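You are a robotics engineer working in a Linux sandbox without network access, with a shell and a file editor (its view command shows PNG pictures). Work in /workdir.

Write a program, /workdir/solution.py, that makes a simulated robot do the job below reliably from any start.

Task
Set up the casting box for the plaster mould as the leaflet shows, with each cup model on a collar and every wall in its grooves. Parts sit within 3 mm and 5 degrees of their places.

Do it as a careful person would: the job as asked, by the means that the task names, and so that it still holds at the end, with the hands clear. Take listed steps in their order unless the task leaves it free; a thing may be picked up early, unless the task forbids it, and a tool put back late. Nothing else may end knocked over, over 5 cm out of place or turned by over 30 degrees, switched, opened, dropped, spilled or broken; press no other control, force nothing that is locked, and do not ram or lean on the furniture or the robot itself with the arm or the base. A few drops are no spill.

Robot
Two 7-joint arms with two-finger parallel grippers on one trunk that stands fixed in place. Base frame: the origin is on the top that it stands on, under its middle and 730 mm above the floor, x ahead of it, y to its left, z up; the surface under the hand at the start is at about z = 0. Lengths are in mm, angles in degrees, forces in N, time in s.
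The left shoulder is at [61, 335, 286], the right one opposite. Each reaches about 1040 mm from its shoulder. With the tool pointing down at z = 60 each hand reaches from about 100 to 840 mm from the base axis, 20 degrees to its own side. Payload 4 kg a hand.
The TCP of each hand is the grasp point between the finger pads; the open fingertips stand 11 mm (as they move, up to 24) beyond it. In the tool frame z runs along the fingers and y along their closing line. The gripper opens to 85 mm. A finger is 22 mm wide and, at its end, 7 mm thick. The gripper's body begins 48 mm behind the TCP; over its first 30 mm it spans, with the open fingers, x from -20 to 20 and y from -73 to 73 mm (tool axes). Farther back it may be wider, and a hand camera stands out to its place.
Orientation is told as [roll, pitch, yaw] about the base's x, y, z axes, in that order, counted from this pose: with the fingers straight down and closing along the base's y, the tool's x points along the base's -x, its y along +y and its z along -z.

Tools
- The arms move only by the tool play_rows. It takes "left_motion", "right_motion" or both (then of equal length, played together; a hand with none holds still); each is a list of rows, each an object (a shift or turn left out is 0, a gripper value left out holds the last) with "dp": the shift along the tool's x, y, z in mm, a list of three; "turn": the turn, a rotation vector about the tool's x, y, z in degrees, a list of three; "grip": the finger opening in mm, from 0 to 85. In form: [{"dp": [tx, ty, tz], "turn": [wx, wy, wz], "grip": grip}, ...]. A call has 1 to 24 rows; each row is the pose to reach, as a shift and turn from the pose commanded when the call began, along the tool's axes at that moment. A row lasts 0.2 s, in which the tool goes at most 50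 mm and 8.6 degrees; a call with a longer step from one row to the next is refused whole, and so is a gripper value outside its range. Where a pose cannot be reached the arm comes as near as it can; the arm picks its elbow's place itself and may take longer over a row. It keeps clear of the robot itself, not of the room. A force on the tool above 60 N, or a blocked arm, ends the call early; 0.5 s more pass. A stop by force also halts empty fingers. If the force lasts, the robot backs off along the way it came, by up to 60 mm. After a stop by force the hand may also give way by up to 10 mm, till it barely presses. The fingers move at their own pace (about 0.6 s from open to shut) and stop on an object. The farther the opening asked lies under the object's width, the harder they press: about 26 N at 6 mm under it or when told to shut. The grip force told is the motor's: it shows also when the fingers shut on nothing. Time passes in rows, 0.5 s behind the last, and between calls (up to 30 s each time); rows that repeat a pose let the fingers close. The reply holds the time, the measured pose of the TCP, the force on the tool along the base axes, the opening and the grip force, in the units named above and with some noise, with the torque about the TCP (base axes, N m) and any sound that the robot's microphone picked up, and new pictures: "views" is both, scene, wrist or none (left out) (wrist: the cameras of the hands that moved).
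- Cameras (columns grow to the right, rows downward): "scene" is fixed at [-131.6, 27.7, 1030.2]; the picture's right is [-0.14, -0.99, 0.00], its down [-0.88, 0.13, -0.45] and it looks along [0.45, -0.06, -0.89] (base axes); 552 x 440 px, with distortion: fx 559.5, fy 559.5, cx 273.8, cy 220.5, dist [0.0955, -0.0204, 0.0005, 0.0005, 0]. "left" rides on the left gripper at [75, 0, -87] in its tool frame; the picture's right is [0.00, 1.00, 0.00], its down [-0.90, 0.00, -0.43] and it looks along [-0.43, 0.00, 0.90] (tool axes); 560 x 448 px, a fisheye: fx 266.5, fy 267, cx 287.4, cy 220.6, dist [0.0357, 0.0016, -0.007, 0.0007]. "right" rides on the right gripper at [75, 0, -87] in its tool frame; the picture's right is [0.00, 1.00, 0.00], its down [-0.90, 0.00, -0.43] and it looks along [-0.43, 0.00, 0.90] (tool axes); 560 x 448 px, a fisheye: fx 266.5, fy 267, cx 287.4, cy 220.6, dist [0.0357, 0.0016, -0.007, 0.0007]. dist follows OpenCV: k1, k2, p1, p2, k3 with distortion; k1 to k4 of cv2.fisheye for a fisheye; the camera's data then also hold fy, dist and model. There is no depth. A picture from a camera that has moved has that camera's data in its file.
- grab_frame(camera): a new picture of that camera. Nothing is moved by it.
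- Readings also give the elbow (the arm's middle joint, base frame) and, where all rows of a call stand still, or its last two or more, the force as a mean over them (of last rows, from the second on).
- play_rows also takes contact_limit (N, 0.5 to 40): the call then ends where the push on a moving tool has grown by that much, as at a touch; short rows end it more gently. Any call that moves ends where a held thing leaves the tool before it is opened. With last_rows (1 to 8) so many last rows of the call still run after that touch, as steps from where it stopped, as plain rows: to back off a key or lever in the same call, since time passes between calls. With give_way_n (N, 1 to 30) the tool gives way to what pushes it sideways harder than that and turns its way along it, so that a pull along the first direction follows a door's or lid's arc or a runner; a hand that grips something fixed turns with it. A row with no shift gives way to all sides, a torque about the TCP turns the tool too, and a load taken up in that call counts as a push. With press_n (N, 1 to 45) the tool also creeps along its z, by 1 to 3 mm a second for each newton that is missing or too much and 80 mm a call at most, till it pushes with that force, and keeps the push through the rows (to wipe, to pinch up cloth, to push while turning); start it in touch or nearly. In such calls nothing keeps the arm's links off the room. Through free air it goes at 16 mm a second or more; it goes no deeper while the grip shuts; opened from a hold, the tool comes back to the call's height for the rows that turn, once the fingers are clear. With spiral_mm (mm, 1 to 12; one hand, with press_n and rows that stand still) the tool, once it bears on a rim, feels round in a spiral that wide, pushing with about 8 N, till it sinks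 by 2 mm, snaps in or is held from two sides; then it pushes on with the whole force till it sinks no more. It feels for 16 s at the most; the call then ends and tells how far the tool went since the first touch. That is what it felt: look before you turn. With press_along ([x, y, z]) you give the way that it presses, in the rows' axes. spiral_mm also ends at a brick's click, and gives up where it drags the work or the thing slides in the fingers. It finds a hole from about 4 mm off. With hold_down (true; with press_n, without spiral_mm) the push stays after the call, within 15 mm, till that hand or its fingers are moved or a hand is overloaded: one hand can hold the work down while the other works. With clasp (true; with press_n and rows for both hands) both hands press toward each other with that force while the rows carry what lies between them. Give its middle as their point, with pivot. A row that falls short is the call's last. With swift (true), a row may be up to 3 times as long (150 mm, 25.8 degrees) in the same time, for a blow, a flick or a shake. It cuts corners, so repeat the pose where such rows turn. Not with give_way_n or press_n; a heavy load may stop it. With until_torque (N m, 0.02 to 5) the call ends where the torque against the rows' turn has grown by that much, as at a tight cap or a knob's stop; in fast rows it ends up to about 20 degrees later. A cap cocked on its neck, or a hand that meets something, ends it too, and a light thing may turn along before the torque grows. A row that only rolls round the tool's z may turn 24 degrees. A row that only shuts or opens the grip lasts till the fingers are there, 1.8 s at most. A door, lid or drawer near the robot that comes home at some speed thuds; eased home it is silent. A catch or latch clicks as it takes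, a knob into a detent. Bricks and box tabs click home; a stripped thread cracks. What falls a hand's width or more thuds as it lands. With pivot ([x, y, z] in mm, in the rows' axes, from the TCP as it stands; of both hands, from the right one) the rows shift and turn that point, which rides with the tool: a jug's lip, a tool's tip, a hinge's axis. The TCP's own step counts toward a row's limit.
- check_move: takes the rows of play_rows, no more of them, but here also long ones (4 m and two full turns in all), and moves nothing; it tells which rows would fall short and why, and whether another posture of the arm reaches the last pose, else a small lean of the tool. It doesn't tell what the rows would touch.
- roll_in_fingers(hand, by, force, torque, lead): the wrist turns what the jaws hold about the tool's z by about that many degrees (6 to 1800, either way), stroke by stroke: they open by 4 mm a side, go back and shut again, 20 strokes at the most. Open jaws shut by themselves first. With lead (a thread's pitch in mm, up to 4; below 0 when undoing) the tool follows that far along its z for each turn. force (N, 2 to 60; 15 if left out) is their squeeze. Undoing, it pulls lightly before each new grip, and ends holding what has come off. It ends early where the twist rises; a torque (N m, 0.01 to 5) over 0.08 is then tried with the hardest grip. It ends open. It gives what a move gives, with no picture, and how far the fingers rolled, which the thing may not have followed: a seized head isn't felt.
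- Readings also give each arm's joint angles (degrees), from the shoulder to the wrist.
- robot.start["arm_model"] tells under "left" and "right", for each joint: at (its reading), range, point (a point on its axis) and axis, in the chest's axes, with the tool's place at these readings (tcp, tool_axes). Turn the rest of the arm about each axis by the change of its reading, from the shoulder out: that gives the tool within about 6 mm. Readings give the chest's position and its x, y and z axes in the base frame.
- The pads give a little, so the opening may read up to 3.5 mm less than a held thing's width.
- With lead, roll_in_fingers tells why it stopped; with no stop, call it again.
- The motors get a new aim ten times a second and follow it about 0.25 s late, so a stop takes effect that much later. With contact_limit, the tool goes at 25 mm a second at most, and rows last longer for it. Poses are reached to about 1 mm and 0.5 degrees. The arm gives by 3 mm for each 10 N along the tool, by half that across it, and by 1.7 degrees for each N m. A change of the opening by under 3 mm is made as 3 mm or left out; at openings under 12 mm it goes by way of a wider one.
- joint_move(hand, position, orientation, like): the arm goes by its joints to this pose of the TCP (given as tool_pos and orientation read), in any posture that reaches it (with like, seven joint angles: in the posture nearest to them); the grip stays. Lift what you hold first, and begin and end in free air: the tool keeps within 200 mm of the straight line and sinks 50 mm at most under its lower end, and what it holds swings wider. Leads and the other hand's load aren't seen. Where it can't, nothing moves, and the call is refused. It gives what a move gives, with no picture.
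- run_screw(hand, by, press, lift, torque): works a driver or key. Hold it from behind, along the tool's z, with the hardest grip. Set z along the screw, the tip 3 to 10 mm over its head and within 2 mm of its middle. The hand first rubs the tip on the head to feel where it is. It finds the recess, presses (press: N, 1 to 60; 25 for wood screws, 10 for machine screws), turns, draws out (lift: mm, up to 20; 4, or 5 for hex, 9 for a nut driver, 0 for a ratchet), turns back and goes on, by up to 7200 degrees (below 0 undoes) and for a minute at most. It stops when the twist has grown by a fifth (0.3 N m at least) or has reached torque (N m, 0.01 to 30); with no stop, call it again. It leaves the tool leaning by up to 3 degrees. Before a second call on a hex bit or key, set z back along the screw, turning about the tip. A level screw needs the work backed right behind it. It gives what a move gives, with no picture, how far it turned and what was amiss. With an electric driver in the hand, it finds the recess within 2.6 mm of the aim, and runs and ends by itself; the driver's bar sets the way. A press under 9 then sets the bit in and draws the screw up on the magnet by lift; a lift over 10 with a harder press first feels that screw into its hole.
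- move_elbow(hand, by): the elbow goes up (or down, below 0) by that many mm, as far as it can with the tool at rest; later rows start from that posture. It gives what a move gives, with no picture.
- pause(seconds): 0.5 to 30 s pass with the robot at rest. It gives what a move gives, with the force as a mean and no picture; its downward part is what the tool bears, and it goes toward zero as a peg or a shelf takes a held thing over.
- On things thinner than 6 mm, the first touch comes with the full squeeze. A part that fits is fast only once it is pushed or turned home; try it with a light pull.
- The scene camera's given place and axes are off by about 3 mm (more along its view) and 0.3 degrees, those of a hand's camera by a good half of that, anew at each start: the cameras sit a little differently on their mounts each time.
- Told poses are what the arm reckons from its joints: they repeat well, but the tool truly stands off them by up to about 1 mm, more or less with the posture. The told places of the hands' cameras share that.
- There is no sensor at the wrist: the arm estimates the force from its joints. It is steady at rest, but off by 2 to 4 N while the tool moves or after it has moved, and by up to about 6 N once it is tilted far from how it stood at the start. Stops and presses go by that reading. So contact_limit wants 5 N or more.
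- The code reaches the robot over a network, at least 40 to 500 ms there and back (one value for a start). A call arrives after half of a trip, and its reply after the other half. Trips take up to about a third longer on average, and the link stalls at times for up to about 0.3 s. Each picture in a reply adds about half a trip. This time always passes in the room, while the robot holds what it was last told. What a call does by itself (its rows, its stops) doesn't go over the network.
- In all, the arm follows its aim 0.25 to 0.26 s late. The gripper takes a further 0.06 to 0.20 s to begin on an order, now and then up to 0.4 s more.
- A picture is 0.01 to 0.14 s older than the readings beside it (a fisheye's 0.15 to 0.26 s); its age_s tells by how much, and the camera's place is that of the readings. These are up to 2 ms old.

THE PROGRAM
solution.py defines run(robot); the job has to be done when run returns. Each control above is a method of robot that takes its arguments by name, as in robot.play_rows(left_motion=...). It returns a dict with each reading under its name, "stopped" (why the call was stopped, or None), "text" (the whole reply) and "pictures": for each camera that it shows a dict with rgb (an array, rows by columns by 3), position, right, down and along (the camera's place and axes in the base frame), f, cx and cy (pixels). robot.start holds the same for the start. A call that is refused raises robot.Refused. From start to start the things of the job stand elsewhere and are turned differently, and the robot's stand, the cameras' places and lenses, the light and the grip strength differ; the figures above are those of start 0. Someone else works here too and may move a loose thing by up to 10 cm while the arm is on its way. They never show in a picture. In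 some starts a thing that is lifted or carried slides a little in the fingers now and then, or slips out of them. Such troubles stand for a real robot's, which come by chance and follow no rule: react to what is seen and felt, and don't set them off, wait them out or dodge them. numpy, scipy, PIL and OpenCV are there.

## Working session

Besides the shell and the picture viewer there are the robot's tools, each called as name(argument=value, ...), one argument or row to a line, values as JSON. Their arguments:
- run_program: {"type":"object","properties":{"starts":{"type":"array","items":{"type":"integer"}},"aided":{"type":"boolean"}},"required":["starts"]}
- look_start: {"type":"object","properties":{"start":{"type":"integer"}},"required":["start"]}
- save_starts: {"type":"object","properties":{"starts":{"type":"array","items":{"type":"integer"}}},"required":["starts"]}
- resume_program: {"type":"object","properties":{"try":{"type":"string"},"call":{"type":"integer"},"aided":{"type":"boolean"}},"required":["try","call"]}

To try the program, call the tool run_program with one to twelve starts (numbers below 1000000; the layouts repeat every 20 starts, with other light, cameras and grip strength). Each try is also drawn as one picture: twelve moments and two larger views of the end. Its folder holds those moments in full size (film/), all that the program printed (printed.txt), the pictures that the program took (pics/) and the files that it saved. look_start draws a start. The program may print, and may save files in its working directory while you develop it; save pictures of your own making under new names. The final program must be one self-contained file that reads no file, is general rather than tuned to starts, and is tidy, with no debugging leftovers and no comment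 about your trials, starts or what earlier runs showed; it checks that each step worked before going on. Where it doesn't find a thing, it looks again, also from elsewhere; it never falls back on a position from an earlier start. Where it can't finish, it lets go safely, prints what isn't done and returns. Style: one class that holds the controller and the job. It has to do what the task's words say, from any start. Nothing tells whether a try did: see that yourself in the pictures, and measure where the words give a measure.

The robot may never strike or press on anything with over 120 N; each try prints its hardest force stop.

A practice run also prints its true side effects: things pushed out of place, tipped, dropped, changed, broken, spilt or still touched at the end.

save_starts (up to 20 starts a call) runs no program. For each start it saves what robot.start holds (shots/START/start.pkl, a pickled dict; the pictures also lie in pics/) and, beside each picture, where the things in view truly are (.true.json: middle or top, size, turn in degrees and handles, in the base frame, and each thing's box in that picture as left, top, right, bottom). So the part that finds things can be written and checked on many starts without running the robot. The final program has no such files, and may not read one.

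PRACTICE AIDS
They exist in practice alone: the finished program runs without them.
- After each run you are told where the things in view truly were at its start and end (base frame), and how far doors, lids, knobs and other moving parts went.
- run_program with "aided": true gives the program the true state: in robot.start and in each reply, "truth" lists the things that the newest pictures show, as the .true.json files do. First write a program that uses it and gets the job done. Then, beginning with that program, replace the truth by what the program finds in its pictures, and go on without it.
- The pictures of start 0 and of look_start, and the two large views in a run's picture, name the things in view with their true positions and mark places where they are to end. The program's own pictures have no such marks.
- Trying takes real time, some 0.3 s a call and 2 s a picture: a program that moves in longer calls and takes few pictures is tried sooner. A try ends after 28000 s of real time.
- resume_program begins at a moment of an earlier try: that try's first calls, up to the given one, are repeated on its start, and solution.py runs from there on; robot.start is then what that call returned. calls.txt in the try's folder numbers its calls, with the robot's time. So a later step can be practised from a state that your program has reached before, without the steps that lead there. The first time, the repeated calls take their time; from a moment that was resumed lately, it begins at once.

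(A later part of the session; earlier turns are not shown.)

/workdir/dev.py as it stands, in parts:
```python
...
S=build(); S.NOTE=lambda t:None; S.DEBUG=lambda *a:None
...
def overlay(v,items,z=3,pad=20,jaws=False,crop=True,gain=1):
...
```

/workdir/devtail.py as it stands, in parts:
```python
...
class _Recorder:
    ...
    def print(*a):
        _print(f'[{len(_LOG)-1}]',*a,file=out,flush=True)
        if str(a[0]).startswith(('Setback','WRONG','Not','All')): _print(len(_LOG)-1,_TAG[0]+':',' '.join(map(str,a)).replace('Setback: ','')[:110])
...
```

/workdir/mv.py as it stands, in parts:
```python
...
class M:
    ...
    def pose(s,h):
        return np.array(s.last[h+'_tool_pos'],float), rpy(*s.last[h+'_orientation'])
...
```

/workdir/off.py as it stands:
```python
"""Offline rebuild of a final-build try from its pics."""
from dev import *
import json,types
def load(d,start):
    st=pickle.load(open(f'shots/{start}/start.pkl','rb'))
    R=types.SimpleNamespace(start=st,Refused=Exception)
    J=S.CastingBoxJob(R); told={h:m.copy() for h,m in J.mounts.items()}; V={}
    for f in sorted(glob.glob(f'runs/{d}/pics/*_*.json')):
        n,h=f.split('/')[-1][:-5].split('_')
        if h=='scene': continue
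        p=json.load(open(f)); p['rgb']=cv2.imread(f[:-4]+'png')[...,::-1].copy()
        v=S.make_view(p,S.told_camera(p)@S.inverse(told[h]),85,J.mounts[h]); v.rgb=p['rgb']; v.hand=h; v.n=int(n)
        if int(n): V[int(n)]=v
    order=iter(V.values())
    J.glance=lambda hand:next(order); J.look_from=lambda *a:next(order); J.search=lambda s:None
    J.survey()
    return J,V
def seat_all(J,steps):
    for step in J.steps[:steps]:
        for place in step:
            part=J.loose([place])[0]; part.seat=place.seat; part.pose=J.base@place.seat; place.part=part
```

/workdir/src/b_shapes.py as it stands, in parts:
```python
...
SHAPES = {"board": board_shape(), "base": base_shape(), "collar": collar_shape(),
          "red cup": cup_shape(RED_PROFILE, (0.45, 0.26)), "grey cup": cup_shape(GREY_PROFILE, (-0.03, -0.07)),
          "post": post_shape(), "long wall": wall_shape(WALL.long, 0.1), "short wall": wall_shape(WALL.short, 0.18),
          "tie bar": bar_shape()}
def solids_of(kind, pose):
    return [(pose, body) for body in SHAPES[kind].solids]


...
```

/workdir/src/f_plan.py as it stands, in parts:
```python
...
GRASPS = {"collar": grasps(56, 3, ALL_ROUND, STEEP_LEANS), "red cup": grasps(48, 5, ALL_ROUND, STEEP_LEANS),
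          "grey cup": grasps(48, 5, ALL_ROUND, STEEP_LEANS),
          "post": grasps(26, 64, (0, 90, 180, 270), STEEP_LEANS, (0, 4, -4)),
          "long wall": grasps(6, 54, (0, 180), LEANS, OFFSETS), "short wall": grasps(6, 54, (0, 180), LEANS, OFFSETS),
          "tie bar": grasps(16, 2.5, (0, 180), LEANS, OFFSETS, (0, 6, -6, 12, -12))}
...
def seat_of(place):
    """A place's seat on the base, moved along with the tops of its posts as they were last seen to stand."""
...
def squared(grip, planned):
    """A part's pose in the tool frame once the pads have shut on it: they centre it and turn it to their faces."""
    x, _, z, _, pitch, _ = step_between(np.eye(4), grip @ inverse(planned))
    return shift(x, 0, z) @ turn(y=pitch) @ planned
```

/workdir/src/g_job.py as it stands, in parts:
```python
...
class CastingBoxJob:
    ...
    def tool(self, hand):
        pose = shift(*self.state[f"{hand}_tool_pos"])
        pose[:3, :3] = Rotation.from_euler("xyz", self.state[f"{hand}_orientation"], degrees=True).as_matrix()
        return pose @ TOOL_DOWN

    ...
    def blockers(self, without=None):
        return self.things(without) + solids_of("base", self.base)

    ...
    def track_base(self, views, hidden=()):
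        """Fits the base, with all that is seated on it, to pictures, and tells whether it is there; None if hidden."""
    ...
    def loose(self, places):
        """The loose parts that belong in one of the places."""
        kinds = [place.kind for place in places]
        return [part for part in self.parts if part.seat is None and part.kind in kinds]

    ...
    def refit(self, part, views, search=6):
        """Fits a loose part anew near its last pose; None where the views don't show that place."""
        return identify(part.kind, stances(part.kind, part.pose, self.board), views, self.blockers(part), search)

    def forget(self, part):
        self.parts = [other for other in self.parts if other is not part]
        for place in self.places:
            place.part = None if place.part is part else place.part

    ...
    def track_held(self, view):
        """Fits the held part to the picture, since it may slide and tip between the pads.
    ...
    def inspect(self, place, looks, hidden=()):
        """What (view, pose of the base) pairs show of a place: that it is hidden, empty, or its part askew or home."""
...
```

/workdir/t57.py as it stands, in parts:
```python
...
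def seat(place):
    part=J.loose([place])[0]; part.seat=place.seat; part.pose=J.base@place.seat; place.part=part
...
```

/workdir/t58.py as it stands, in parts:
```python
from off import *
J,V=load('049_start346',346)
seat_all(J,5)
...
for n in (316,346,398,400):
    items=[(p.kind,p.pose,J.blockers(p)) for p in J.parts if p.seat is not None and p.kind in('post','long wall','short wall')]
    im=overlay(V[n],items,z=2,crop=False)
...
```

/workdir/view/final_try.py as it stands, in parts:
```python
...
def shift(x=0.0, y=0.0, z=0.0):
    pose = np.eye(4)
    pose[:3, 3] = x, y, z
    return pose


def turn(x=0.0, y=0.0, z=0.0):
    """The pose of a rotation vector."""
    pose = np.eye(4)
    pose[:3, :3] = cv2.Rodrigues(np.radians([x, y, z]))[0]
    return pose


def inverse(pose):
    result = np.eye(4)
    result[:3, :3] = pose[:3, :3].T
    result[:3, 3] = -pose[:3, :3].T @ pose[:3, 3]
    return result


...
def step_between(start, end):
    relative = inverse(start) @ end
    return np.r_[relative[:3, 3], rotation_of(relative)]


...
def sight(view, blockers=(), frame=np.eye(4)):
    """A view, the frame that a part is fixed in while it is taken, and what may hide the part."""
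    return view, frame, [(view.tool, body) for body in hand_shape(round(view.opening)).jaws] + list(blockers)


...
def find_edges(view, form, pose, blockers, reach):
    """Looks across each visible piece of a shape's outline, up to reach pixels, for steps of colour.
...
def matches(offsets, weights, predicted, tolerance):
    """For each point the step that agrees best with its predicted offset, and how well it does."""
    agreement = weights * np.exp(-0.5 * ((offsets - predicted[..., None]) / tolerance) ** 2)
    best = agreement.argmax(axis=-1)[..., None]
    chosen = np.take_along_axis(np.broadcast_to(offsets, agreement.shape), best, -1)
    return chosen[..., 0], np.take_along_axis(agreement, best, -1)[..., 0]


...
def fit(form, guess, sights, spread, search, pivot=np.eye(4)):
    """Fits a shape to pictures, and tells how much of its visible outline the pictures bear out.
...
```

View /workdir/view/a.png

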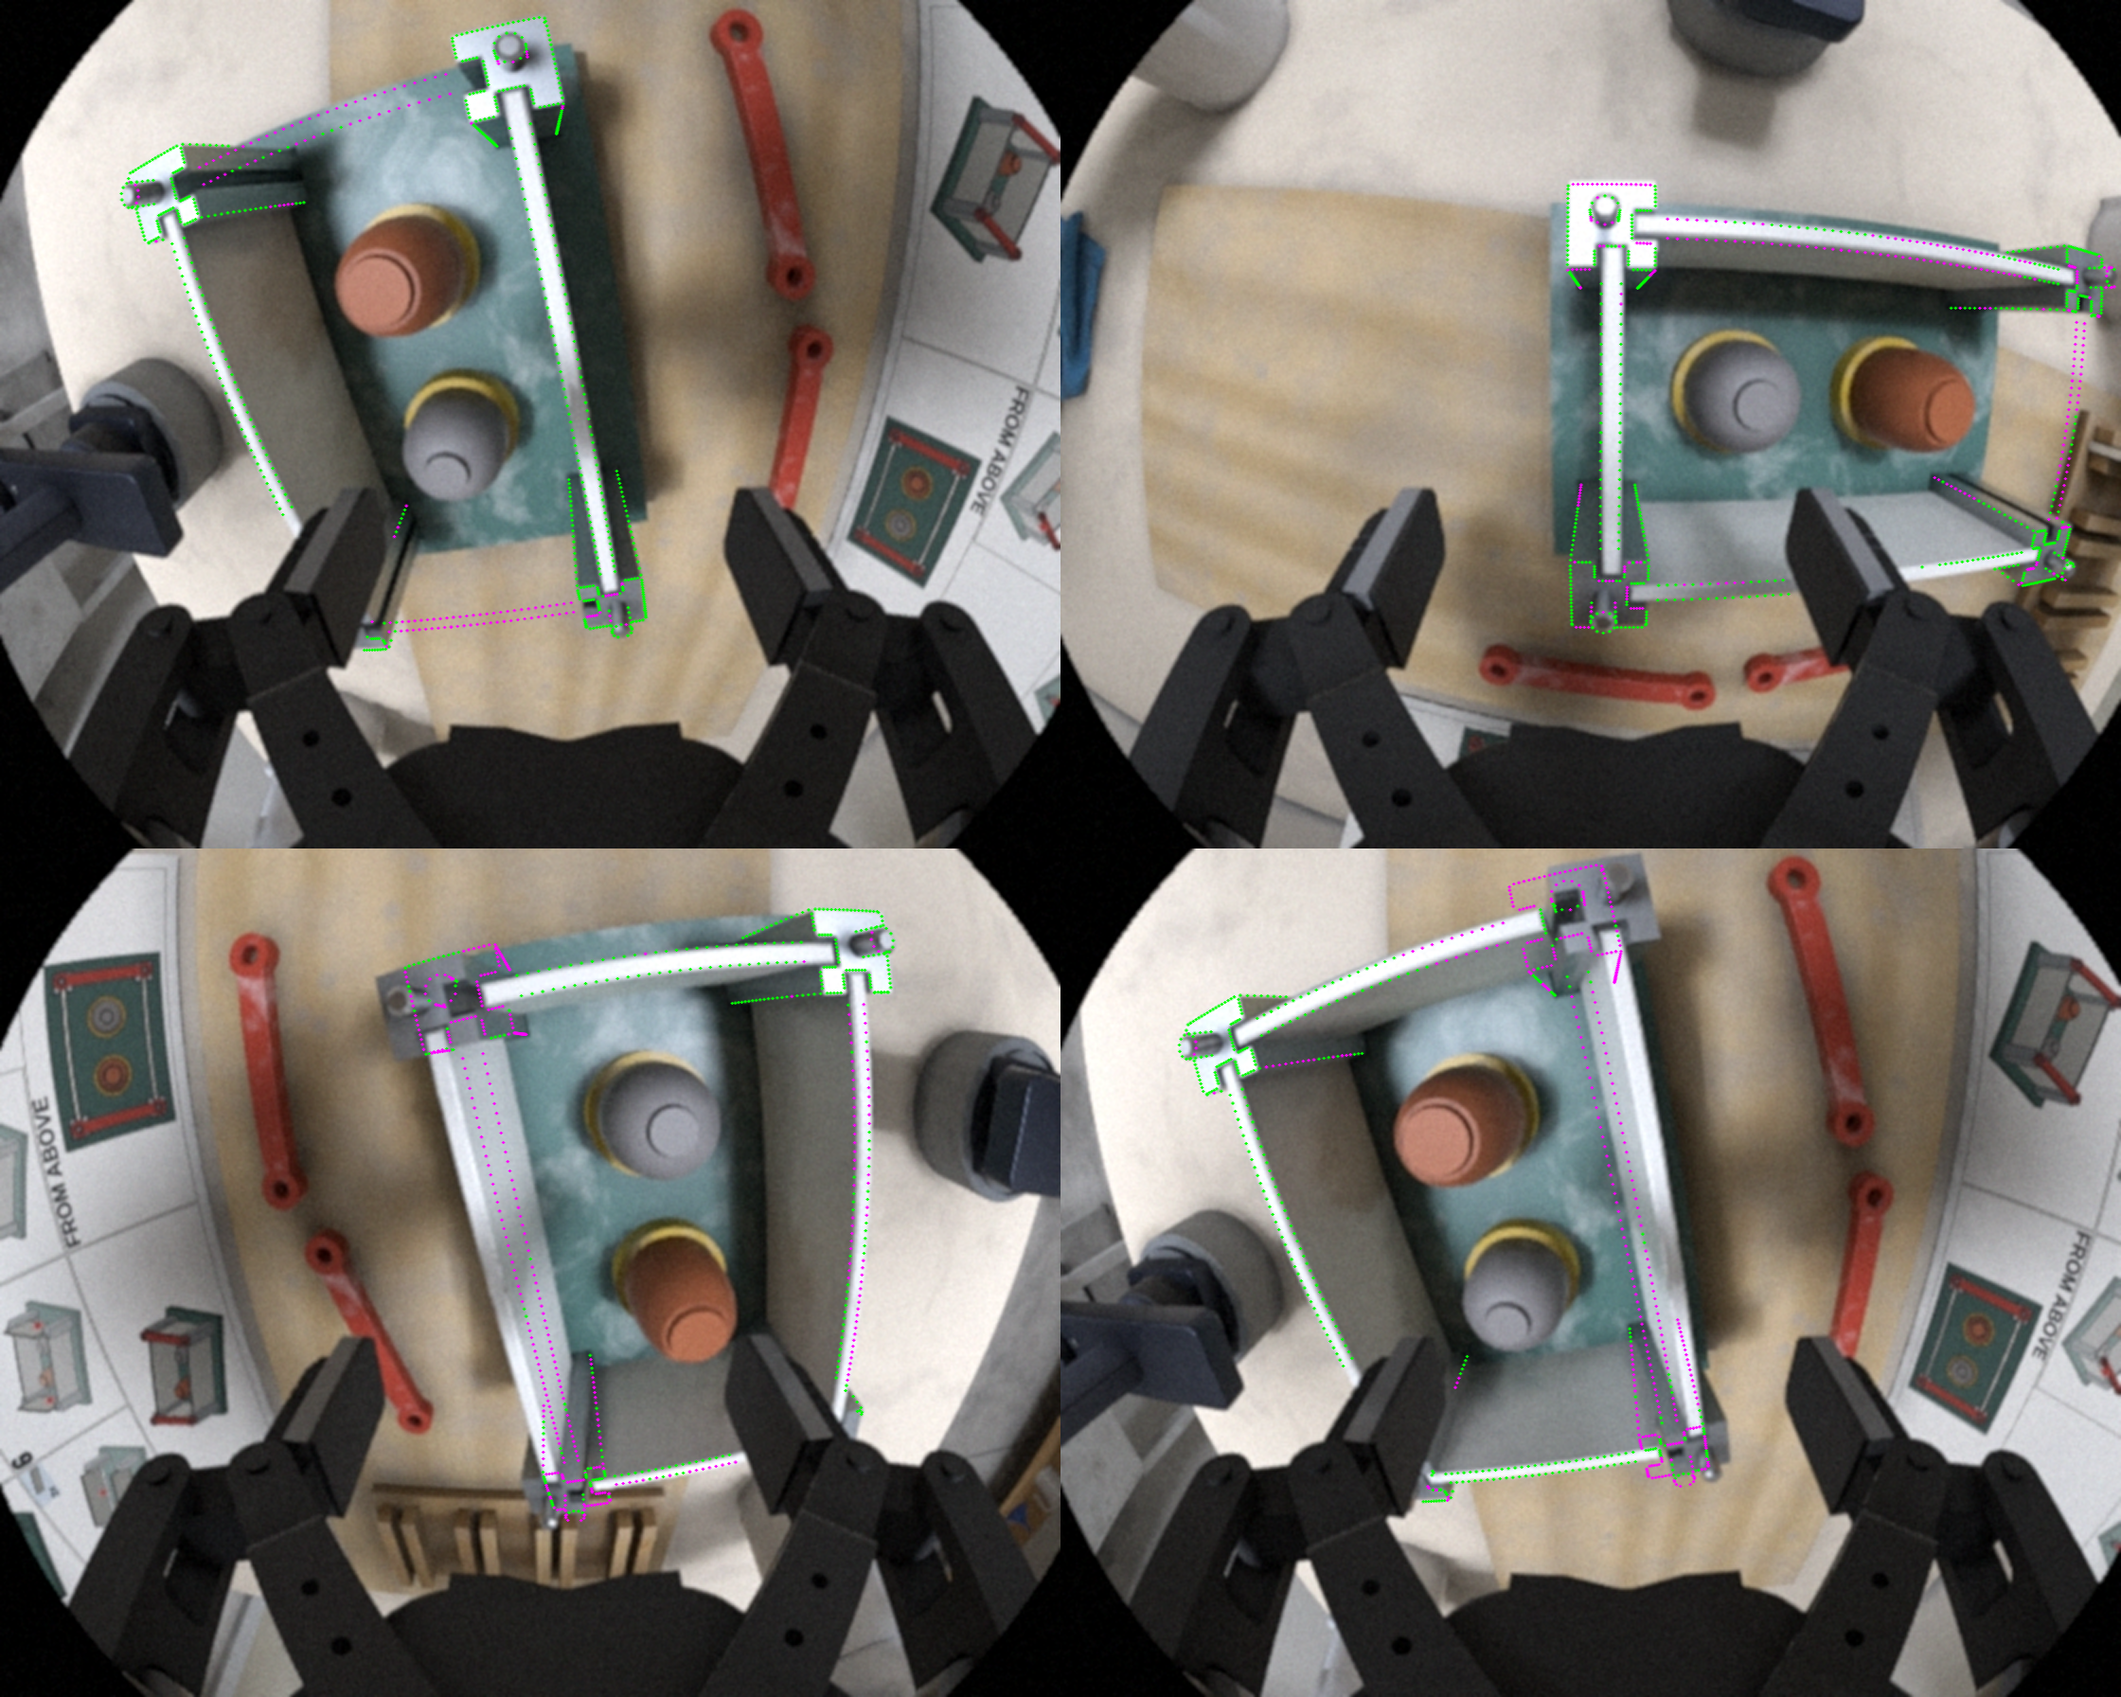

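```bash
cd /workdir && ls runs/049_start346 runs/049_start346/film; sed -n 312,347p runs/049_start346/calls.txt; cat > t59.py <<'E'
from off import *
J,V=load('049_start346',346)
seat_all(J,5)
for n in (311,313,316): J.track_base([V[n]])
ims=[]
for n in (360,364,365,375,378,388):
    V[n].opening=5.5
    items=[(p.kind,p.pose,J.blockers(p)) for p in J.parts if p.seat is not None and p.kind in('post','long wall')]
    im=overlay(V[n],items,z=2,crop=False)
    cv2.putText(im,str(n),(20,60),0,2,(255,255,0),3)
    ims.append(im)
cv2.imwrite('view/a.png',np.vstack([np.hstack(ims[2:4]),np.hstack(ims[4:])])[...,::-1])
E
python t59.py
```

```text
runs/049_start346:
calls.txt
film
film.png
pics
printed.txt
solution.py

runs/049_start346/film:
00_0s.png
01_56s.png
02_171s.png
03_281s.png
04_449s.png
05_692s.png
06_1106s.png
07_1394s.png
08_1749s.png
09_2183s.png
10_2733s.png
11_3294s.png
312 824.9 s play_rows
313 828.2 s play_rows
314 829.7 s play_rows
315 831.2 s play_rows
316 832.7 s play_rows
317 833.7 s play_rows
318 838.0 s joint_move
319 841.4 s joint_move
320 841.6 s check_move
321 842.6 s play_rows
322 844.2 s play_rows
323 846.2 s play_rows
324 847.5 s play_rows
325 848.8 s play_rows
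326 849.8 s play_rows
327 851.5 s play_rows
328 852.6 s play_rows
329 854.8 s play_rows
330 856.3 s play_rows
331 858.0 s play_rows
332 859.0 s play_rows
333 861.2 s play_rows
334 862.3 s play_rows
335 864.3 s play_rows
336 865.6 s play_rows
337 866.9 s play_rows
338 867.9 s play_rows
339 869.6 s play_rows
340 870.6 s play_rows
341 873.0 s play_rows
342 874.8 s play_rows
343 879.0 s play_rows
344 880.0 s play_rows
345 882.0 s play_rows
346 883.5 s play_rows
347 885.0 s play_rows
```

View /workdir/view/a.png

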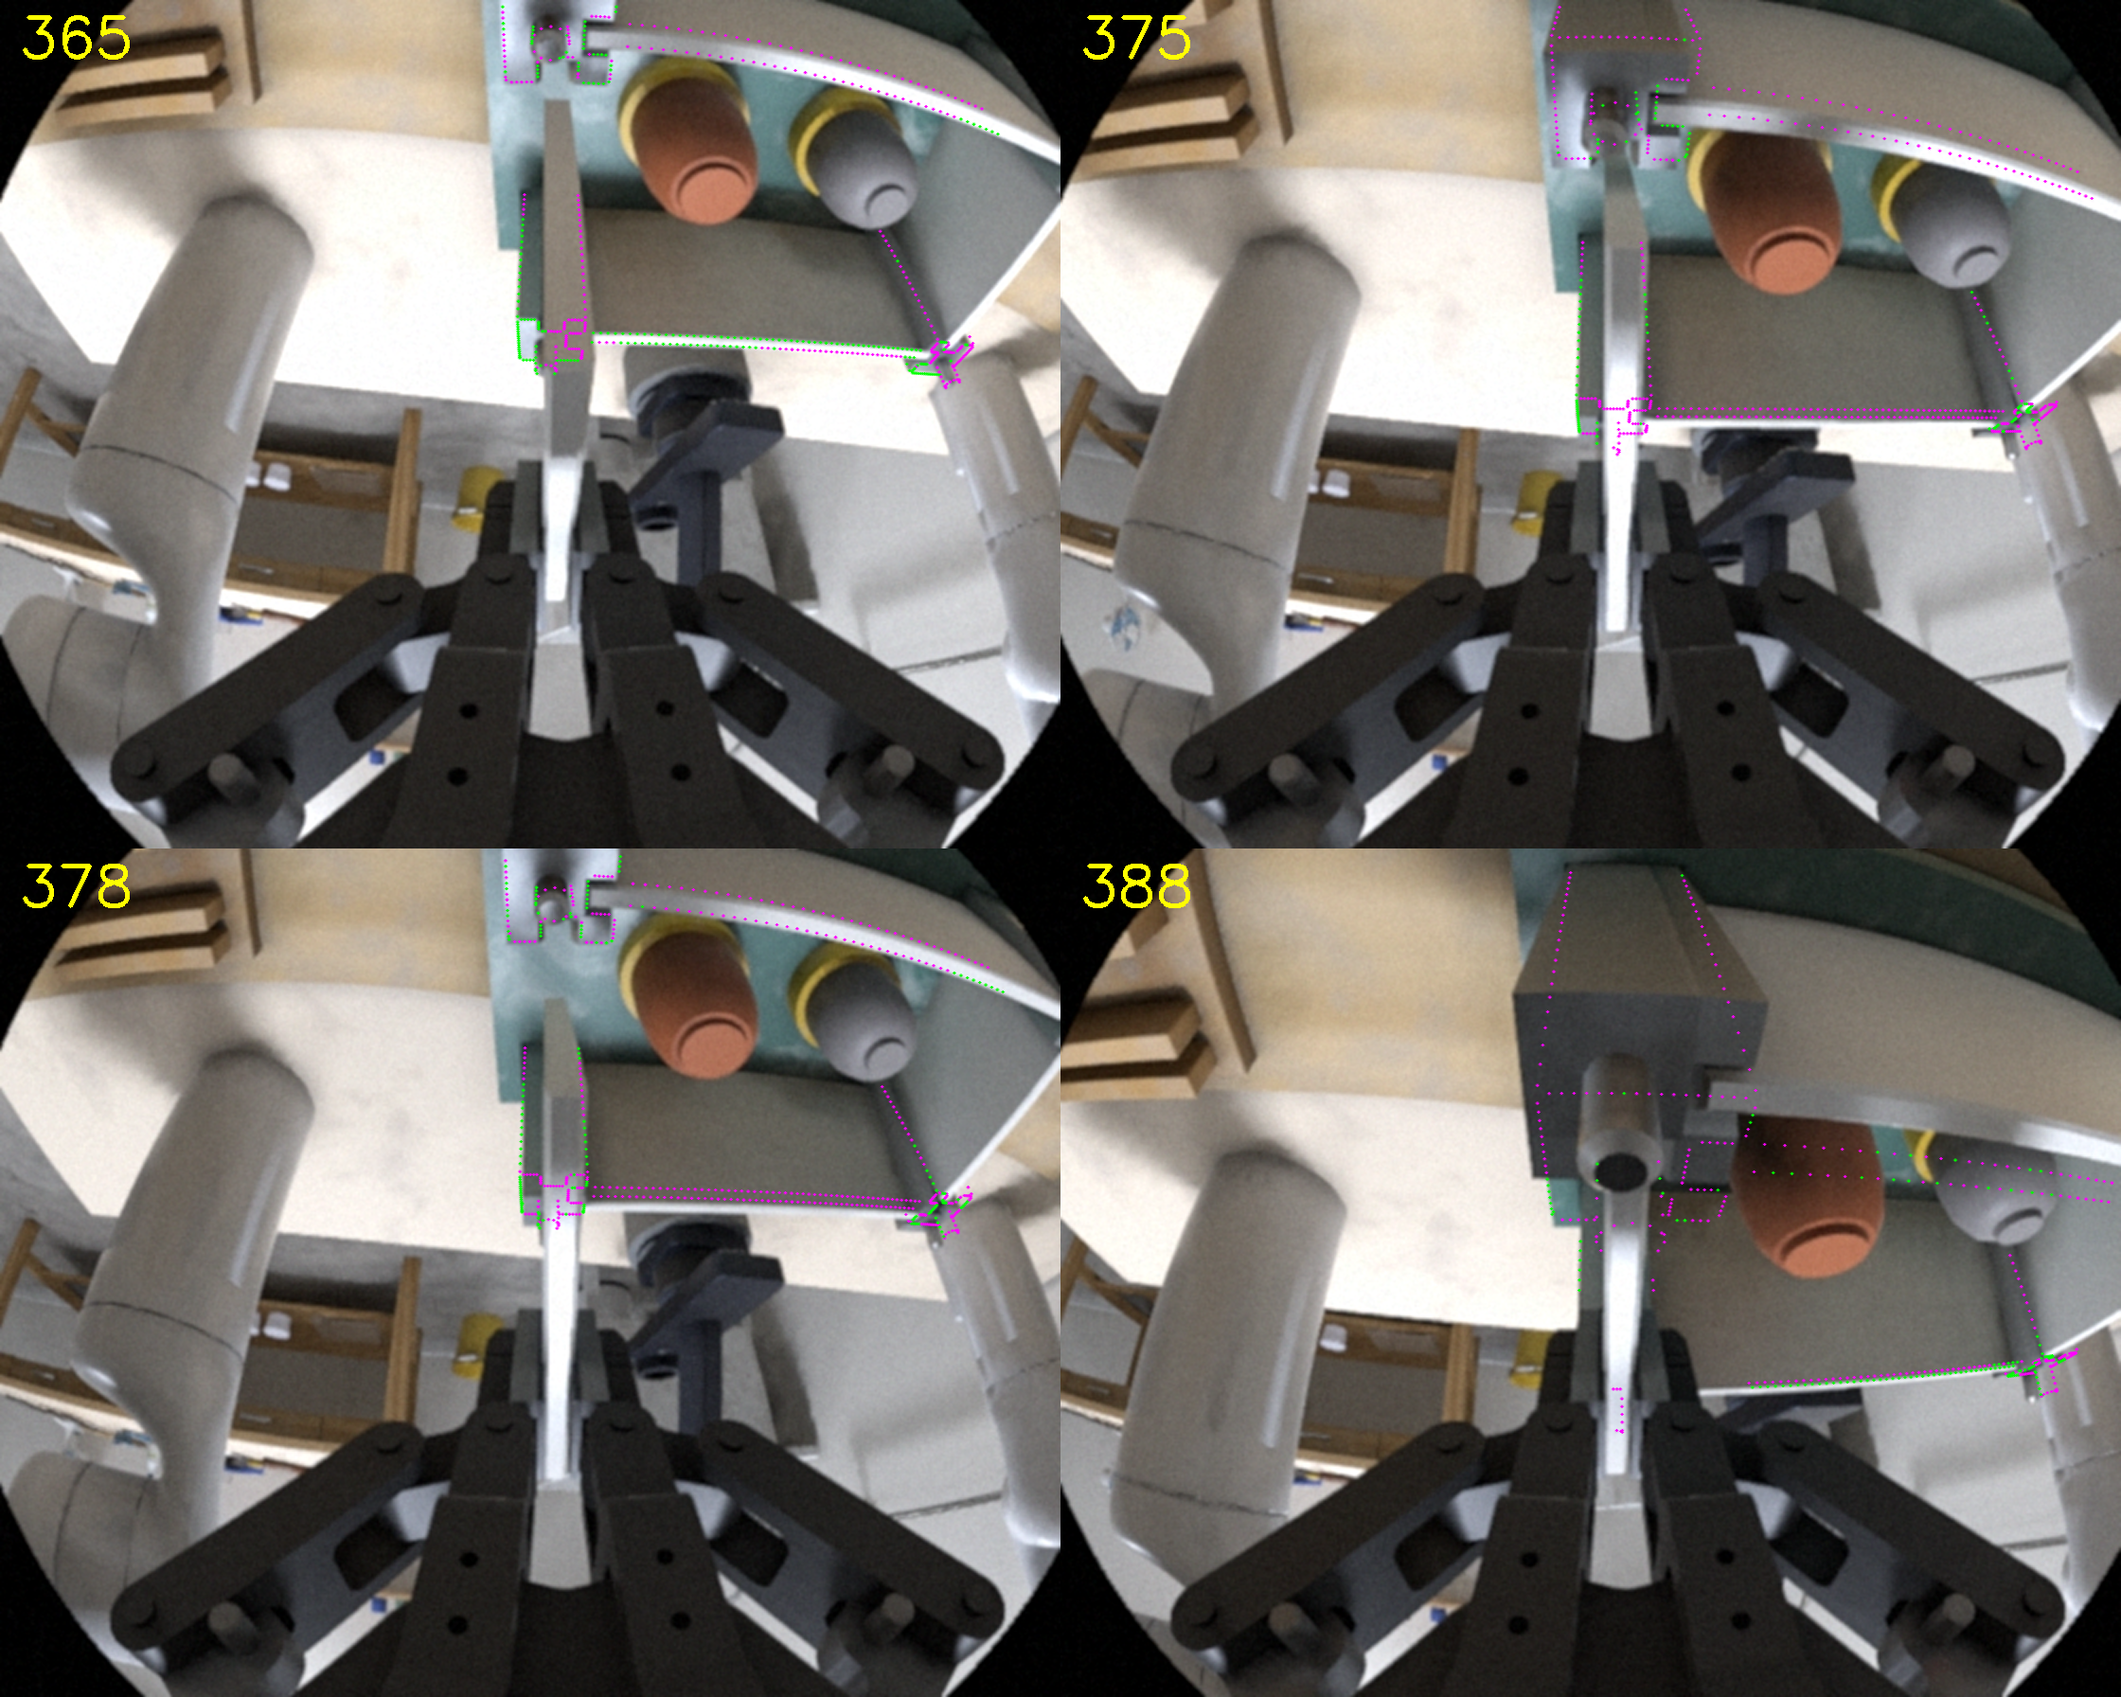

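```bash
cd /workdir && cat > t60.py <<'E'
from off import *
J,V=load('049_start346',346)
seat_all(J,4)
for n in (311,313,316): J.track_base([V[n]])
place=min(J.steps[4],key=lambda p:(J.base@p.seat)[1,3]); part=min(J.loose([place]),key=lambda p:np.linalg.norm(p.pose[:2,3]-V[323].tool[:2,3])); part.seat=place.seat; part.pose=J.base@place.seat; place.part=part
J.track_base([V[346]]); base0=J.base.copy()
S.DEBUG=print
place=[p for p in J.steps[4] if not p.part][0]; part=J.loose([place])[0]
for n in (353,354,356):
    if n>353: V[n].opening=22
    f=J.refit(part,[V[n]]); print(n,f.pose[:3,3],f.support); part.pose=f.pose
way=min(S.GRASPS['short wall'].ways,key=lambda w:np.abs(S.step_between(part.pose@w.tool,V[356].tool)).sum())
J.forget(part)
g=S.squared(S.inverse(V[356].tool)@part.pose,way.grip); J.held=S.Record(kind='short wall',hand='left',grip=g,gripped=g,pads=way.pads,droop=0)
print(way.style)
for n in (360,364,365,375,378,388): V[n].opening=5.5
for n in (360,364,365,375,378,388):
    print('--',n); v=V[n]; J.track_held(v)
    if n in (365,378):
        hidden=S.solids_of('short wall',v.tool@J.held.grip); J.track_base([v],hidden)
        for post in place.posts: J.inspect(post,[(v,J.base)],hidden)
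        print('base vs before',S.step_between(base0,J.base),'seat',S.step_between(base0@place.seat,J.base@S.seat_of(place)))
    for nm,gr in (('held',J.held.grip),('gripped',g)):
        w=v.tool@gr
        print(nm,'wall vs true seat',S.step_between(base0@place.seat@S.turn(z=180*(w[:3,0]@(base0@place.seat)[:3,0]<0)),w))
print(S.SHAPES['short wall'].edges[:,0].max(), S.POST, S.BASE)
E
python t60.py; sed -n 1,193p src/b_shapes.py
```

```text
353 [201.89 355.7   23.81] 0.7410664257814532
354 [201.97 355.99  23.81] 0.7066458999682719
356 [202.14 354.92  23.63] 0.7218088249476515
(-35, 15, 180)
-- 360
held [ 0.68 -0.11 -1.27  0.05 -1.68 -0.08] 0.65 0.66
held wall vs true seat [ 45.2  195.09 120.46   0.13   0.25  78.47]
gripped wall vs true seat [ 45.2  195.09 120.46   0.13   0.25  78.47]
-- 364
held [ 2.57  0.01 -0.29  0.01  0.68 -0.02] 0.51 0.64
held wall vs true seat [ -0.    -0.35 119.94   0.37   0.43   0.35]
gripped wall vs true seat [ -0.    -0.35 119.94   0.37   0.43   0.35]
-- 365
held [ 2.64  0.01 -0.16  0.01  0.73 -0.01] 0.49 0.62
base [-0.29 -0.54 -0.47 -0.2   0.1   0.02] 0.7 831
seat post [-0.43  0.64 -0.22 -0.02  0.33  0.28] 0.85 46
seat post [-0.57 -0.16  0.02 -0.03  0.07 -0.12] 0.85 85
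base vs before [-0.29 -0.54 -0.47 -0.2   0.1   0.02] seat [ 0.06  0.24 -0.3   0.1   0.2   0.13]
held wall vs true seat [  0.24  -0.41 104.24   0.35   0.42   0.34]
gripped wall vs true seat [  0.24  -0.41 104.24   0.35   0.42   0.34]
-- 375
held [-0.29  0.01  0.61 -0.04  0.04 -0.02] 0.33 0.48
held wall vs true seat [ 2.5   0.11 70.11 -0.06  0.79  0.26]
gripped wall vs true seat [ 2.5   0.11 70.11 -0.06  0.79  0.26]
-- 378
held [ 0.36 -0.02  0.17 -0.03  0.02 -0.02] 0.23 0.39
base [ 0.09 -0.4   0.3  -0.31 -0.06  0.06] 0.6 816
seat post [ 0.47 -0.44  0.12  0.06  0.2  -1.19] 0.75 45
seat post [-0.32 -0.2  -0.01 -0.07  0.09 -0.09] 0.87 83
base vs before [-0.2  -0.94 -0.17 -0.51  0.04  0.08] seat [-1.07 -0.18 -0.1   0.04  0.51  0.5 ]
held wall vs true seat [  2.66   0.56 102.79  -0.07   0.67   0.28]
gripped wall vs true seat [  2.66   0.56 102.79  -0.07   0.67   0.28]
-- 388
held [ 0.45 -0.11 -8.49  0.   -0.23 -0.01] 0.5 0.55
held wall vs true seat [10.09  1.26 23.32 -0.11  1.46  0.5 ]
gripped wall vs true seat [10.09  1.26 23.32 -0.11  1.46  0.5 ]
53.0 namespace(half=13.0, height=97.0, chamfer=2.0, groove=5.0, groove_depth=7.0, pin=-2.0, pin_radius=4.0, pin_top=111.0) namespace(length=250.0, width=174.0, top=20.0, floor=9.0, socket=27.3, socket_x=97.4, socket_y=59.5, pin_x=41.0, pin_radius=4.85, pin_top=48.0)

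# ---------------------------------------------------------------- the parts and the hand

BOARD = Record(length=840.0, width=300.0, top=12.0)
BASE = Record(length=250.0, width=174.0, top=20.0, floor=9.0, socket=27.3, socket_x=97.4, socket_y=59.5,
              pin_x=41.0, pin_radius=4.85, pin_top=48.0)
COLLAR = Record(radius=28.0, height=14.0, hole=5.3)
POST = Record(half=13.0, height=97.0, chamfer=2.0, groove=5.0, groove_depth=7.0, pin=-2.0, pin_radius=4.0,
              pin_top=111.0)
WALL = Record(long=182.0, short=106.0, thickness=6.0, height=84.0)
HOLDER = Record(floor=12.0, bay=((-62, 62), (-30, 30), (-12, 21)))
BAR = Record(hole_x=62.0, hole=4.5, end=11.5, height=13.0, half=8.0)
RED_PROFILE = ((23.9, 0), (23.8, 16), (23.2, 24), (21.8, 32), (19.4, 40), (15.5, 47), (13.1, 48), (12.3, 51))
GREY_PROFILE = ((24, 0), (23.8, 16), (23.3, 22), (20.8, 28), (17.8, 33), (12.3, 36), (9, 37), (8.9, 40))


def line(start, end, spacing):
    """Samples of a straight edge, as rows of place and direction; its very ends are left out."""
    start, end = np.array(start, float), np.array(end, float)
    length = np.linalg.norm(end - start)
    trim = min(1.5, length / 3) / length
    shares = np.linspace(trim, 1 - trim, max(2, round(length / spacing)))[:, None]
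    return np.hstack([start + shares * (end - start), np.tile((end - start) / length, (len(shares), 1))])


def loop(corners, z, spacing):
    return np.vstack([line((*a, z), (*b, z), spacing) for a, b in zip(corners, corners[1:] + corners[:1])])


def rectangle(half_x, half_y, x=0.0, y=0.0):
    return [(x - half_x, y - half_y), (x + half_x, y - half_y), (x + half_x, y + half_y), (x - half_x, y + half_y)]


def circle(radius, z, count, x=0.0, y=0.0):
    angles = np.linspace(0, 2 * np.pi, count, endpoint=False)
    cos, sin = np.cos(angles), np.sin(angles)
    return np.column_stack([x + radius * cos, y + radius * sin, z + 0 * cos, -sin, cos, 0 * cos])


def uprights(corners, low, high, spacing):
    return np.vstack([line((*corner, low), (*corner, high), spacing) for corner in corners])


def flank(profile, spacing, x=0.0, y=0.0):
    """Samples of a turned surface, as rows of axis x, axis y, radius, height and the normal's two parts."""
    rows = []
    for (r0, z0), (r1, z1) in zip(profile, profile[1:]):
        length = np.hypot(r1 - r0, z1 - z0)
        count = max(1, round(length / spacing))
        rows += [(x, y, r0 + share * (r1 - r0), z0 + share * (z1 - z0), (z1 - z0) / length, (r0 - r1) / length)
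                 for share in (np.arange(count) + 0.5) / count]
    return np.array(rows)


def shape(solids, edges, tint, period, flanks=(), girth=None, fallen=None, handicap=0.0):
    """A part's model.

    The tint is the logarithm of red over green and of green over blue. The part looks alike, or nearly, when it is
    turned by the period; 0 stands for a round one. The girth is its outline from above, where its edges don't give it.
    Upright and fallen are its rests: poses on the origin, each with its girth and period. The handicap is taken off
    the support of an outline so plain that other things bear out much of it.
    """
    edges, middle = np.vstack(edges), solids[0].middle
    surface = np.vstack([skin(body, max(5.0, body.radius / 20)) for body in solids])
    upright = Record(pose=np.eye(4), girth=edges if girth is None else np.vstack(girth), period=period)
    return Record(solids=solids, edges=edges, flanks=np.vstack([np.zeros((0, 6)), *flanks]), skin=surface,
                  middle=middle, core=middle + 0.65 * (surface[::1 + len(surface) // 150] - middle),
                  tint=np.array(tint), leeway=0.21 + 0.2 * np.hypot(*tint), period=period, upright=upright,
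                  fallen=fallen, handicap=handicap)


def on_its_side(profile, level):
    """The rest of a part that has fallen over, and whose outline then shows on this level."""
    radius, half = profile[0][0], profile[-1][1] / 2
    corners = [(z - half, side * r) for side in (1, -1) for r, z in profile[::side]]
    return Record(pose=shift(-half, 0, radius) @ turn(y=90), girth=loop(corners, level, 2), period=360)


def board_shape():
    x, y = BOARD.length / 2, BOARD.width / 2
    return shape([box((-x, x), (-y, y), (0, BOARD.top))], [loop(rectangle(x, y), BOARD.top, 6)], (0.08, 0.17), 180)


def base_shape():
    x, y = BASE.length / 2, BASE.width / 2
    pin = ((BASE.pin_radius, BASE.top), (BASE.pin_radius, BASE.pin_top))
    top = [loop(rectangle(x, y), BASE.top, 3)]
    top += [loop(rectangle(BASE.socket / 2, BASE.socket / 2, a * BASE.socket_x, b * BASE.socket_y), BASE.top, 4)
            for a, b in product((-1, 1), repeat=2)]
    pins = [circle(BASE.pin_radius, BASE.pin_top - 1, 12, a * BASE.pin_x) for a in (-1, 1)]
    return shape([box((-x, x), (-y, y), (0, BASE.top))] + [revolved(pin, a * BASE.pin_x) for a in (-1, 1)],
                 [*top, *pins, loop(rectangle(x, y), 0, 8)], (-0.28, -0.05), 180,
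                 [flank(pin, 4, a * BASE.pin_x) for a in (-1, 1)], top)


def collar_shape():
    profile = ((COLLAR.radius, 0), (COLLAR.radius, COLLAR.height))
    rims = [circle(radius, z, count) for z in (COLLAR.height, 0) for radius, count in
            ((COLLAR.radius, 72), (COLLAR.hole, 20))]
    return shape([revolved(profile)], rims, (0.11, 0.75), 0, [flank(profile, 3)], rims[:3],
                 on_its_side(profile, COLLAR.radius))


def cup_shape(profile, tint):
    foot, top = circle(*profile[0], 60), circle(*profile[-1], 36)
    return shape([revolved(profile)], [foot, top], tint, 0, [flank(profile, 1.5)], [foot, circle(*profile[2], 60)],
                 on_its_side(profile, profile[0][0]))


def post_shape():
    """The grooves lie in the faces toward +x and +y."""
    h, g, d = POST.half, POST.groove, POST.half - POST.groove_depth
    top = [(-h, -h), (h, -h), (h, -g), (d, -g), (d, g), (h, g), (h, h), (g, h), (g, d), (-g, d), (-g, h), (-h, h)]
    pin = ((POST.pin_radius, POST.height), (POST.pin_radius, POST.pin_top))
    edges = [loop(top, POST.height, 1.5), loop(rectangle(h, h), POST.chamfer, 1.5),
             uprights(rectangle(h, h), POST.chamfer, POST.height, 4),
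             circle(POST.pin_radius, POST.pin_top - 0.7, 12, POST.pin, POST.pin)]
    return shape([box((-h, h), (-h, h), (0, POST.height)), revolved(pin, POST.pin, POST.pin)], edges, (-0.02, -0.02),
                 90, [flank(pin, 3, POST.pin, POST.pin)], [loop(rectangle(h, h), z, 2) for z in (0, POST.height)],
                 on_its_side(((h, 0), (h, POST.height)), 2 * h))


def wall_shape(length, handicap):
    x, y = length / 2, WALL.thickness / 2
    top = [loop(rectangle(x, y), WALL.height, 3)]
    top += [line((a * x, -y, WALL.height), (a * x, y, WALL.height), 0.6) for a in (-1, 1)]
    ends = [uprights(rectangle(x, y), 20, WALL.height, 4)] + [line((a * x, -y, 0), (a * x, y, 0), 1) for a in (-1, 1)]
    return shape([box((-x, x), (-y, y), (0, WALL.height))], top + ends, (-0.03, -0.04), 180, girth=top,
                 handicap=handicap)


def bar_shape():
    end = ((BAR.end, 0), (BAR.end, BAR.height))
    x = BAR.hole_x - np.sqrt(BAR.end ** 2 - BAR.half ** 2)
    edges = [line((-x, y, z), (x, y, z), 3) for y in (-BAR.half, BAR.half) for z in (0, BAR.height)]
    for side in (-BAR.hole_x, BAR.hole_x):
        rims = np.vstack([circle(BAR.end, z, 36, side) for z in (0, BAR.height)])
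        edges += [rims[np.abs(rims[:, 0]) > x + 1], circle(BAR.hole, BAR.height, 20, side)]
    solids = [box((-x, x), (-BAR.half, BAR.half), (0, BAR.height))]
    return shape(solids + [revolved(end, side) for side in (-BAR.hole_x, BAR.hole_x)], edges, (0.77, 0.13), 180)


SHAPES = {"board": board_shape(), "base": base_shape(), "collar": collar_shape(),
          "red cup": cup_shape(RED_PROFILE, (0.45, 0.26)), "grey cup": cup_shape(GREY_PROFILE, (-0.03, -0.07)),
          "post": post_shape(), "long wall": wall_shape(WALL.long, 0.1), "short wall": wall_shape(WALL.short, 0.18),
          "tie bar": bar_shape()}


def solids_of(kind, pose):
    return [(pose, body) for body in SHAPES[kind].solids]


def assembly(parts):
    """The base and the parts that are seated on it, as one shape."""
    base, seated = SHAPES["base"], [(SHAPES[part.kind], part.seat) for part in parts if part.seat is not None]
    edges = [np.hstack([carry(seat, form.edges[:, :3]), form.edges[:, 3:] @ seat[:3, :3].T]) for form, seat in seated]
    solids = [solid(carry(seat, body.corners)) for form, seat in seated for body in form.solids]
    return Record(edges=np.vstack([base.edges, *edges]), solids=base.solids + solids, flanks=base.flanks, handicap=0.0)


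def fingertip(opening):
    """How far the fingertips stand beyond the TCP; they swing on links."""
    return 11.0 + 0.95 * (np.sqrt(57.15 ** 2 - (opening / 2 - 4.9) ** 2) - 43.0)


@lru_cache(maxsize=None)
def hand_shape(opening):
    """The hand in the tool frame. Its camera sees the solids called jaws."""
    g, tip = opening / 2, fingertip(opening)
    elbow = (62.0 + 0.07 * (85 - opening), -87.0 + 0.27 * (85 - opening))
    outer = [(g + 3, tip - 39), (g + 14, tip - 38), (g + 33, tip - 49), (g + 33, tip - 57), (elbow[0] + 7, elbow[1]),
             (elbow[0], elbow[1] - 8), (30, -92)]
    inner = [(g + 1, tip - 46), (g + 16, tip - 46), (21, -80), (5, -80)]
    jaws = [box((-20, 20), (-24, 24), (-102, -50)), box((-20, 20), (-38, 38), (-102, -60))]
    for side in (-1, 1):
        jaws += [box((-11, 11), (side * g, side * (g + 7)), (tip - 40, tip)),
                 box((-9, 9), (side * (g + 6), side * (g + 14)), (tip - 42, tip - 7)),
                 solid([(x, side * y, z) for y, z in outer for x in (-14, 14)]),
                 solid([(x, side * y, z) for y, z in inner for x in (-20, 20)])]
    body = [revolved(((39, -100), (42, -250))), box((58, 94), (-16, 16), (-116, -84)),
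            box((30, 62), (-6, 6), (-128, -100)), box((-59, -35), (-22, 22), (-122, -84)),
            box((30, 80), (-48, 48), (-170, -140))]
    return Record(jaws=jaws, skin=np.vstack([skin(b, 6.0) for b in jaws] + [skin(b, 12.0) for b in body]))


def pads_shape(opening):
    """The edges of the wide open finger pads that the hand's camera sees best, in the tool frame."""
    g, edges = opening / 2 + 0.4, []
    for side in (-1, 1):
        inner, outer = side * g, side * (g + 6.5)
        edges += [line((-7, inner, 11.9), (7, inner, 11.9), 1), line((-11.4, inner, -24), (-11.4, inner, 4), 1.5),
                  line((9.7, inner, 9.85), (9.7, outer, 9.85), 0.5), line((10.7, outer, -2), (10.7, outer, 8), 1)]
    return Record(solids=[], edges=np.vstack(edges), flanks=np.zeros((0, 6)))
```

```bash
cd /workdir && cat >> t60.py <<'E'
from itertools import product
S.DEBUG=lambda *a:None
form=S.SHAPES['short wall']; pads=way.pads
def support(v,pose):
    s=S.sight(v,J.blockers(),v.tool)
    e=S.find_edges(v,form,v.tool@pose,s[2],3)
    return S.matches(e.offsets,e.weights,np.zeros(len(e.points)),1.0)[1].mean()-form.handicap,len(e.points)
ims=[]
for n in (360,364,365,375,378,388):
    v=V[n]; sights=[S.sight(v,J.blockers(),v.tool)]; res=[]
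    for slid,tip in product((-10,0,10,20,30),(-30,-20,-10,0,10,20,30)):
        guess=g@pads@S.turn(y=tip)@S.inverse(pads)@S.shift(z=-slid)
        f=S.fit(form,guess,sights,(3,1,6,3,5,0.1),(3,0,6,0,0,0),pads)
        res.append((f.support,f.count,S.step_between(g@pads,f.pose@pads),f.pose))
    res.sort(key=lambda r:-r[0])
    print(n,'as gripped',support(v,g))
    for r in res[:5]: print('   ',round(r[0],2),r[1],r[2])
    a=overlay(v,[('short wall',v.tool@g,[])],z=3,crop=False)[:1150,750:1000]; b=overlay(v,[('short wall',v.tool@res[0][3],[])],z=3,crop=False)[:1150,750:1000]
    ims+=[a[:,40:210],b[:,40:210]]
cv2.imwrite('view/a.png',np.hstack(ims)[...,::-1])
E
python t60.py | sed -n '/as gripped/,$p'
```

```text
360 as gripped (np.float64(0.4270180735252583), 84)
    0.66 90 [ 0.69 -0.09 -1.2   0.14 -1.75 -0.06]
    0.61 91 [ 0.32 -0.06 -1.58  0.06 -2.57 -0.05]
    0.55 92 [-13.35  -0.15 -27.23   0.06  30.25  -0.15]
    0.51 72 [ -8.25  -0.09 -17.87  -0.12  27.64  -0.08]
    0.51 81 [ 1.68 -0.04  0.76  0.05  1.68 -0.04]
364 as gripped (np.float64(0.36052424994780335), 84)
    0.64 92 [ 0.53 -0.02 -3.4   0.04 -5.08 -0.02]
    0.56 92 [ 0.34 -0.01 -3.55 -0.01 -5.45 -0.03]
    0.55 74 [ 3.57  0.19  3.06 -0.36  6.4   0.03]
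    0.5 82 [ 2.61  0.   -0.33  0.04  0.71 -0.02]
    0.48 94 [-0.95 -0.   -4.73 -0.04 -8.   -0.01]
365 as gripped (np.float64(0.35285396653647), 84)
    0.62 93 [ 0.58 -0.03 -3.31  0.02 -5.1  -0.03]
    0.61 91 [ 0.91 -0.05 -2.99  0.06 -4.39 -0.05]
    0.55 74 [ 3.59  0.18  3.13 -0.34  6.33  0.03]
    0.5 82 [ 2.67  0.02 -0.21  0.04  0.76 -0.01]
    0.47 94 [-1.02  0.   -4.68 -0.11 -8.16 -0.01]
375 as gripped (np.float64(0.24323726368875948), 73)
    0.67 81 [  1.2   -0.07  -2.11  -0.05 -20.52  -0.04]
    0.67 81 [  1.13  -0.07  -2.07  -0.06 -20.48  -0.03]
    0.59 88 [ -0.77  -0.01   2.72   0.11 -22.76   0.03]
    0.58 85 [  0.45  -0.02  -5.3    0.06 -29.19   0.02]
    0.57 83 [  0.46  -0.02  -5.3    0.05 -29.19   0.02]
378 as gripped (np.float64(0.1925996582498234), 84)
    0.63 95 [  1.71  -0.02  -2.23   0.09 -20.92  -0.02]
    0.6 95 [  0.94  -0.03  -2.64   0.   -22.    -0.02]
    0.6 95 [ -0.2   -0.06   0.54   0.12 -21.41   0.01]
    0.58 95 [  1.2   -0.02  -2.53   0.02 -21.66  -0.02]
    0.51 95 [ -0.31  -0.02  -0.54   0.07 -24.19   0.01]
388 as gripped (np.float64(0.16488751871333407), 47)
    0.73 25 [ -0.36  -0.02  -1.21   0.04 -15.32   0.  ]
    0.73 25 [ -1.54   0.03  -1.97   0.   -17.26  -0.01]
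    0.72 27 [  1.07  -0.    -1.28   0.03 -15.13  -0.  ]
    0.57 31 [ -3.94  -0.04   3.97  -0.03 -26.47  -0.01]
    0.56 17 [  6.61  -0.05  -8.47   0.08 -32.29   0.02]
```

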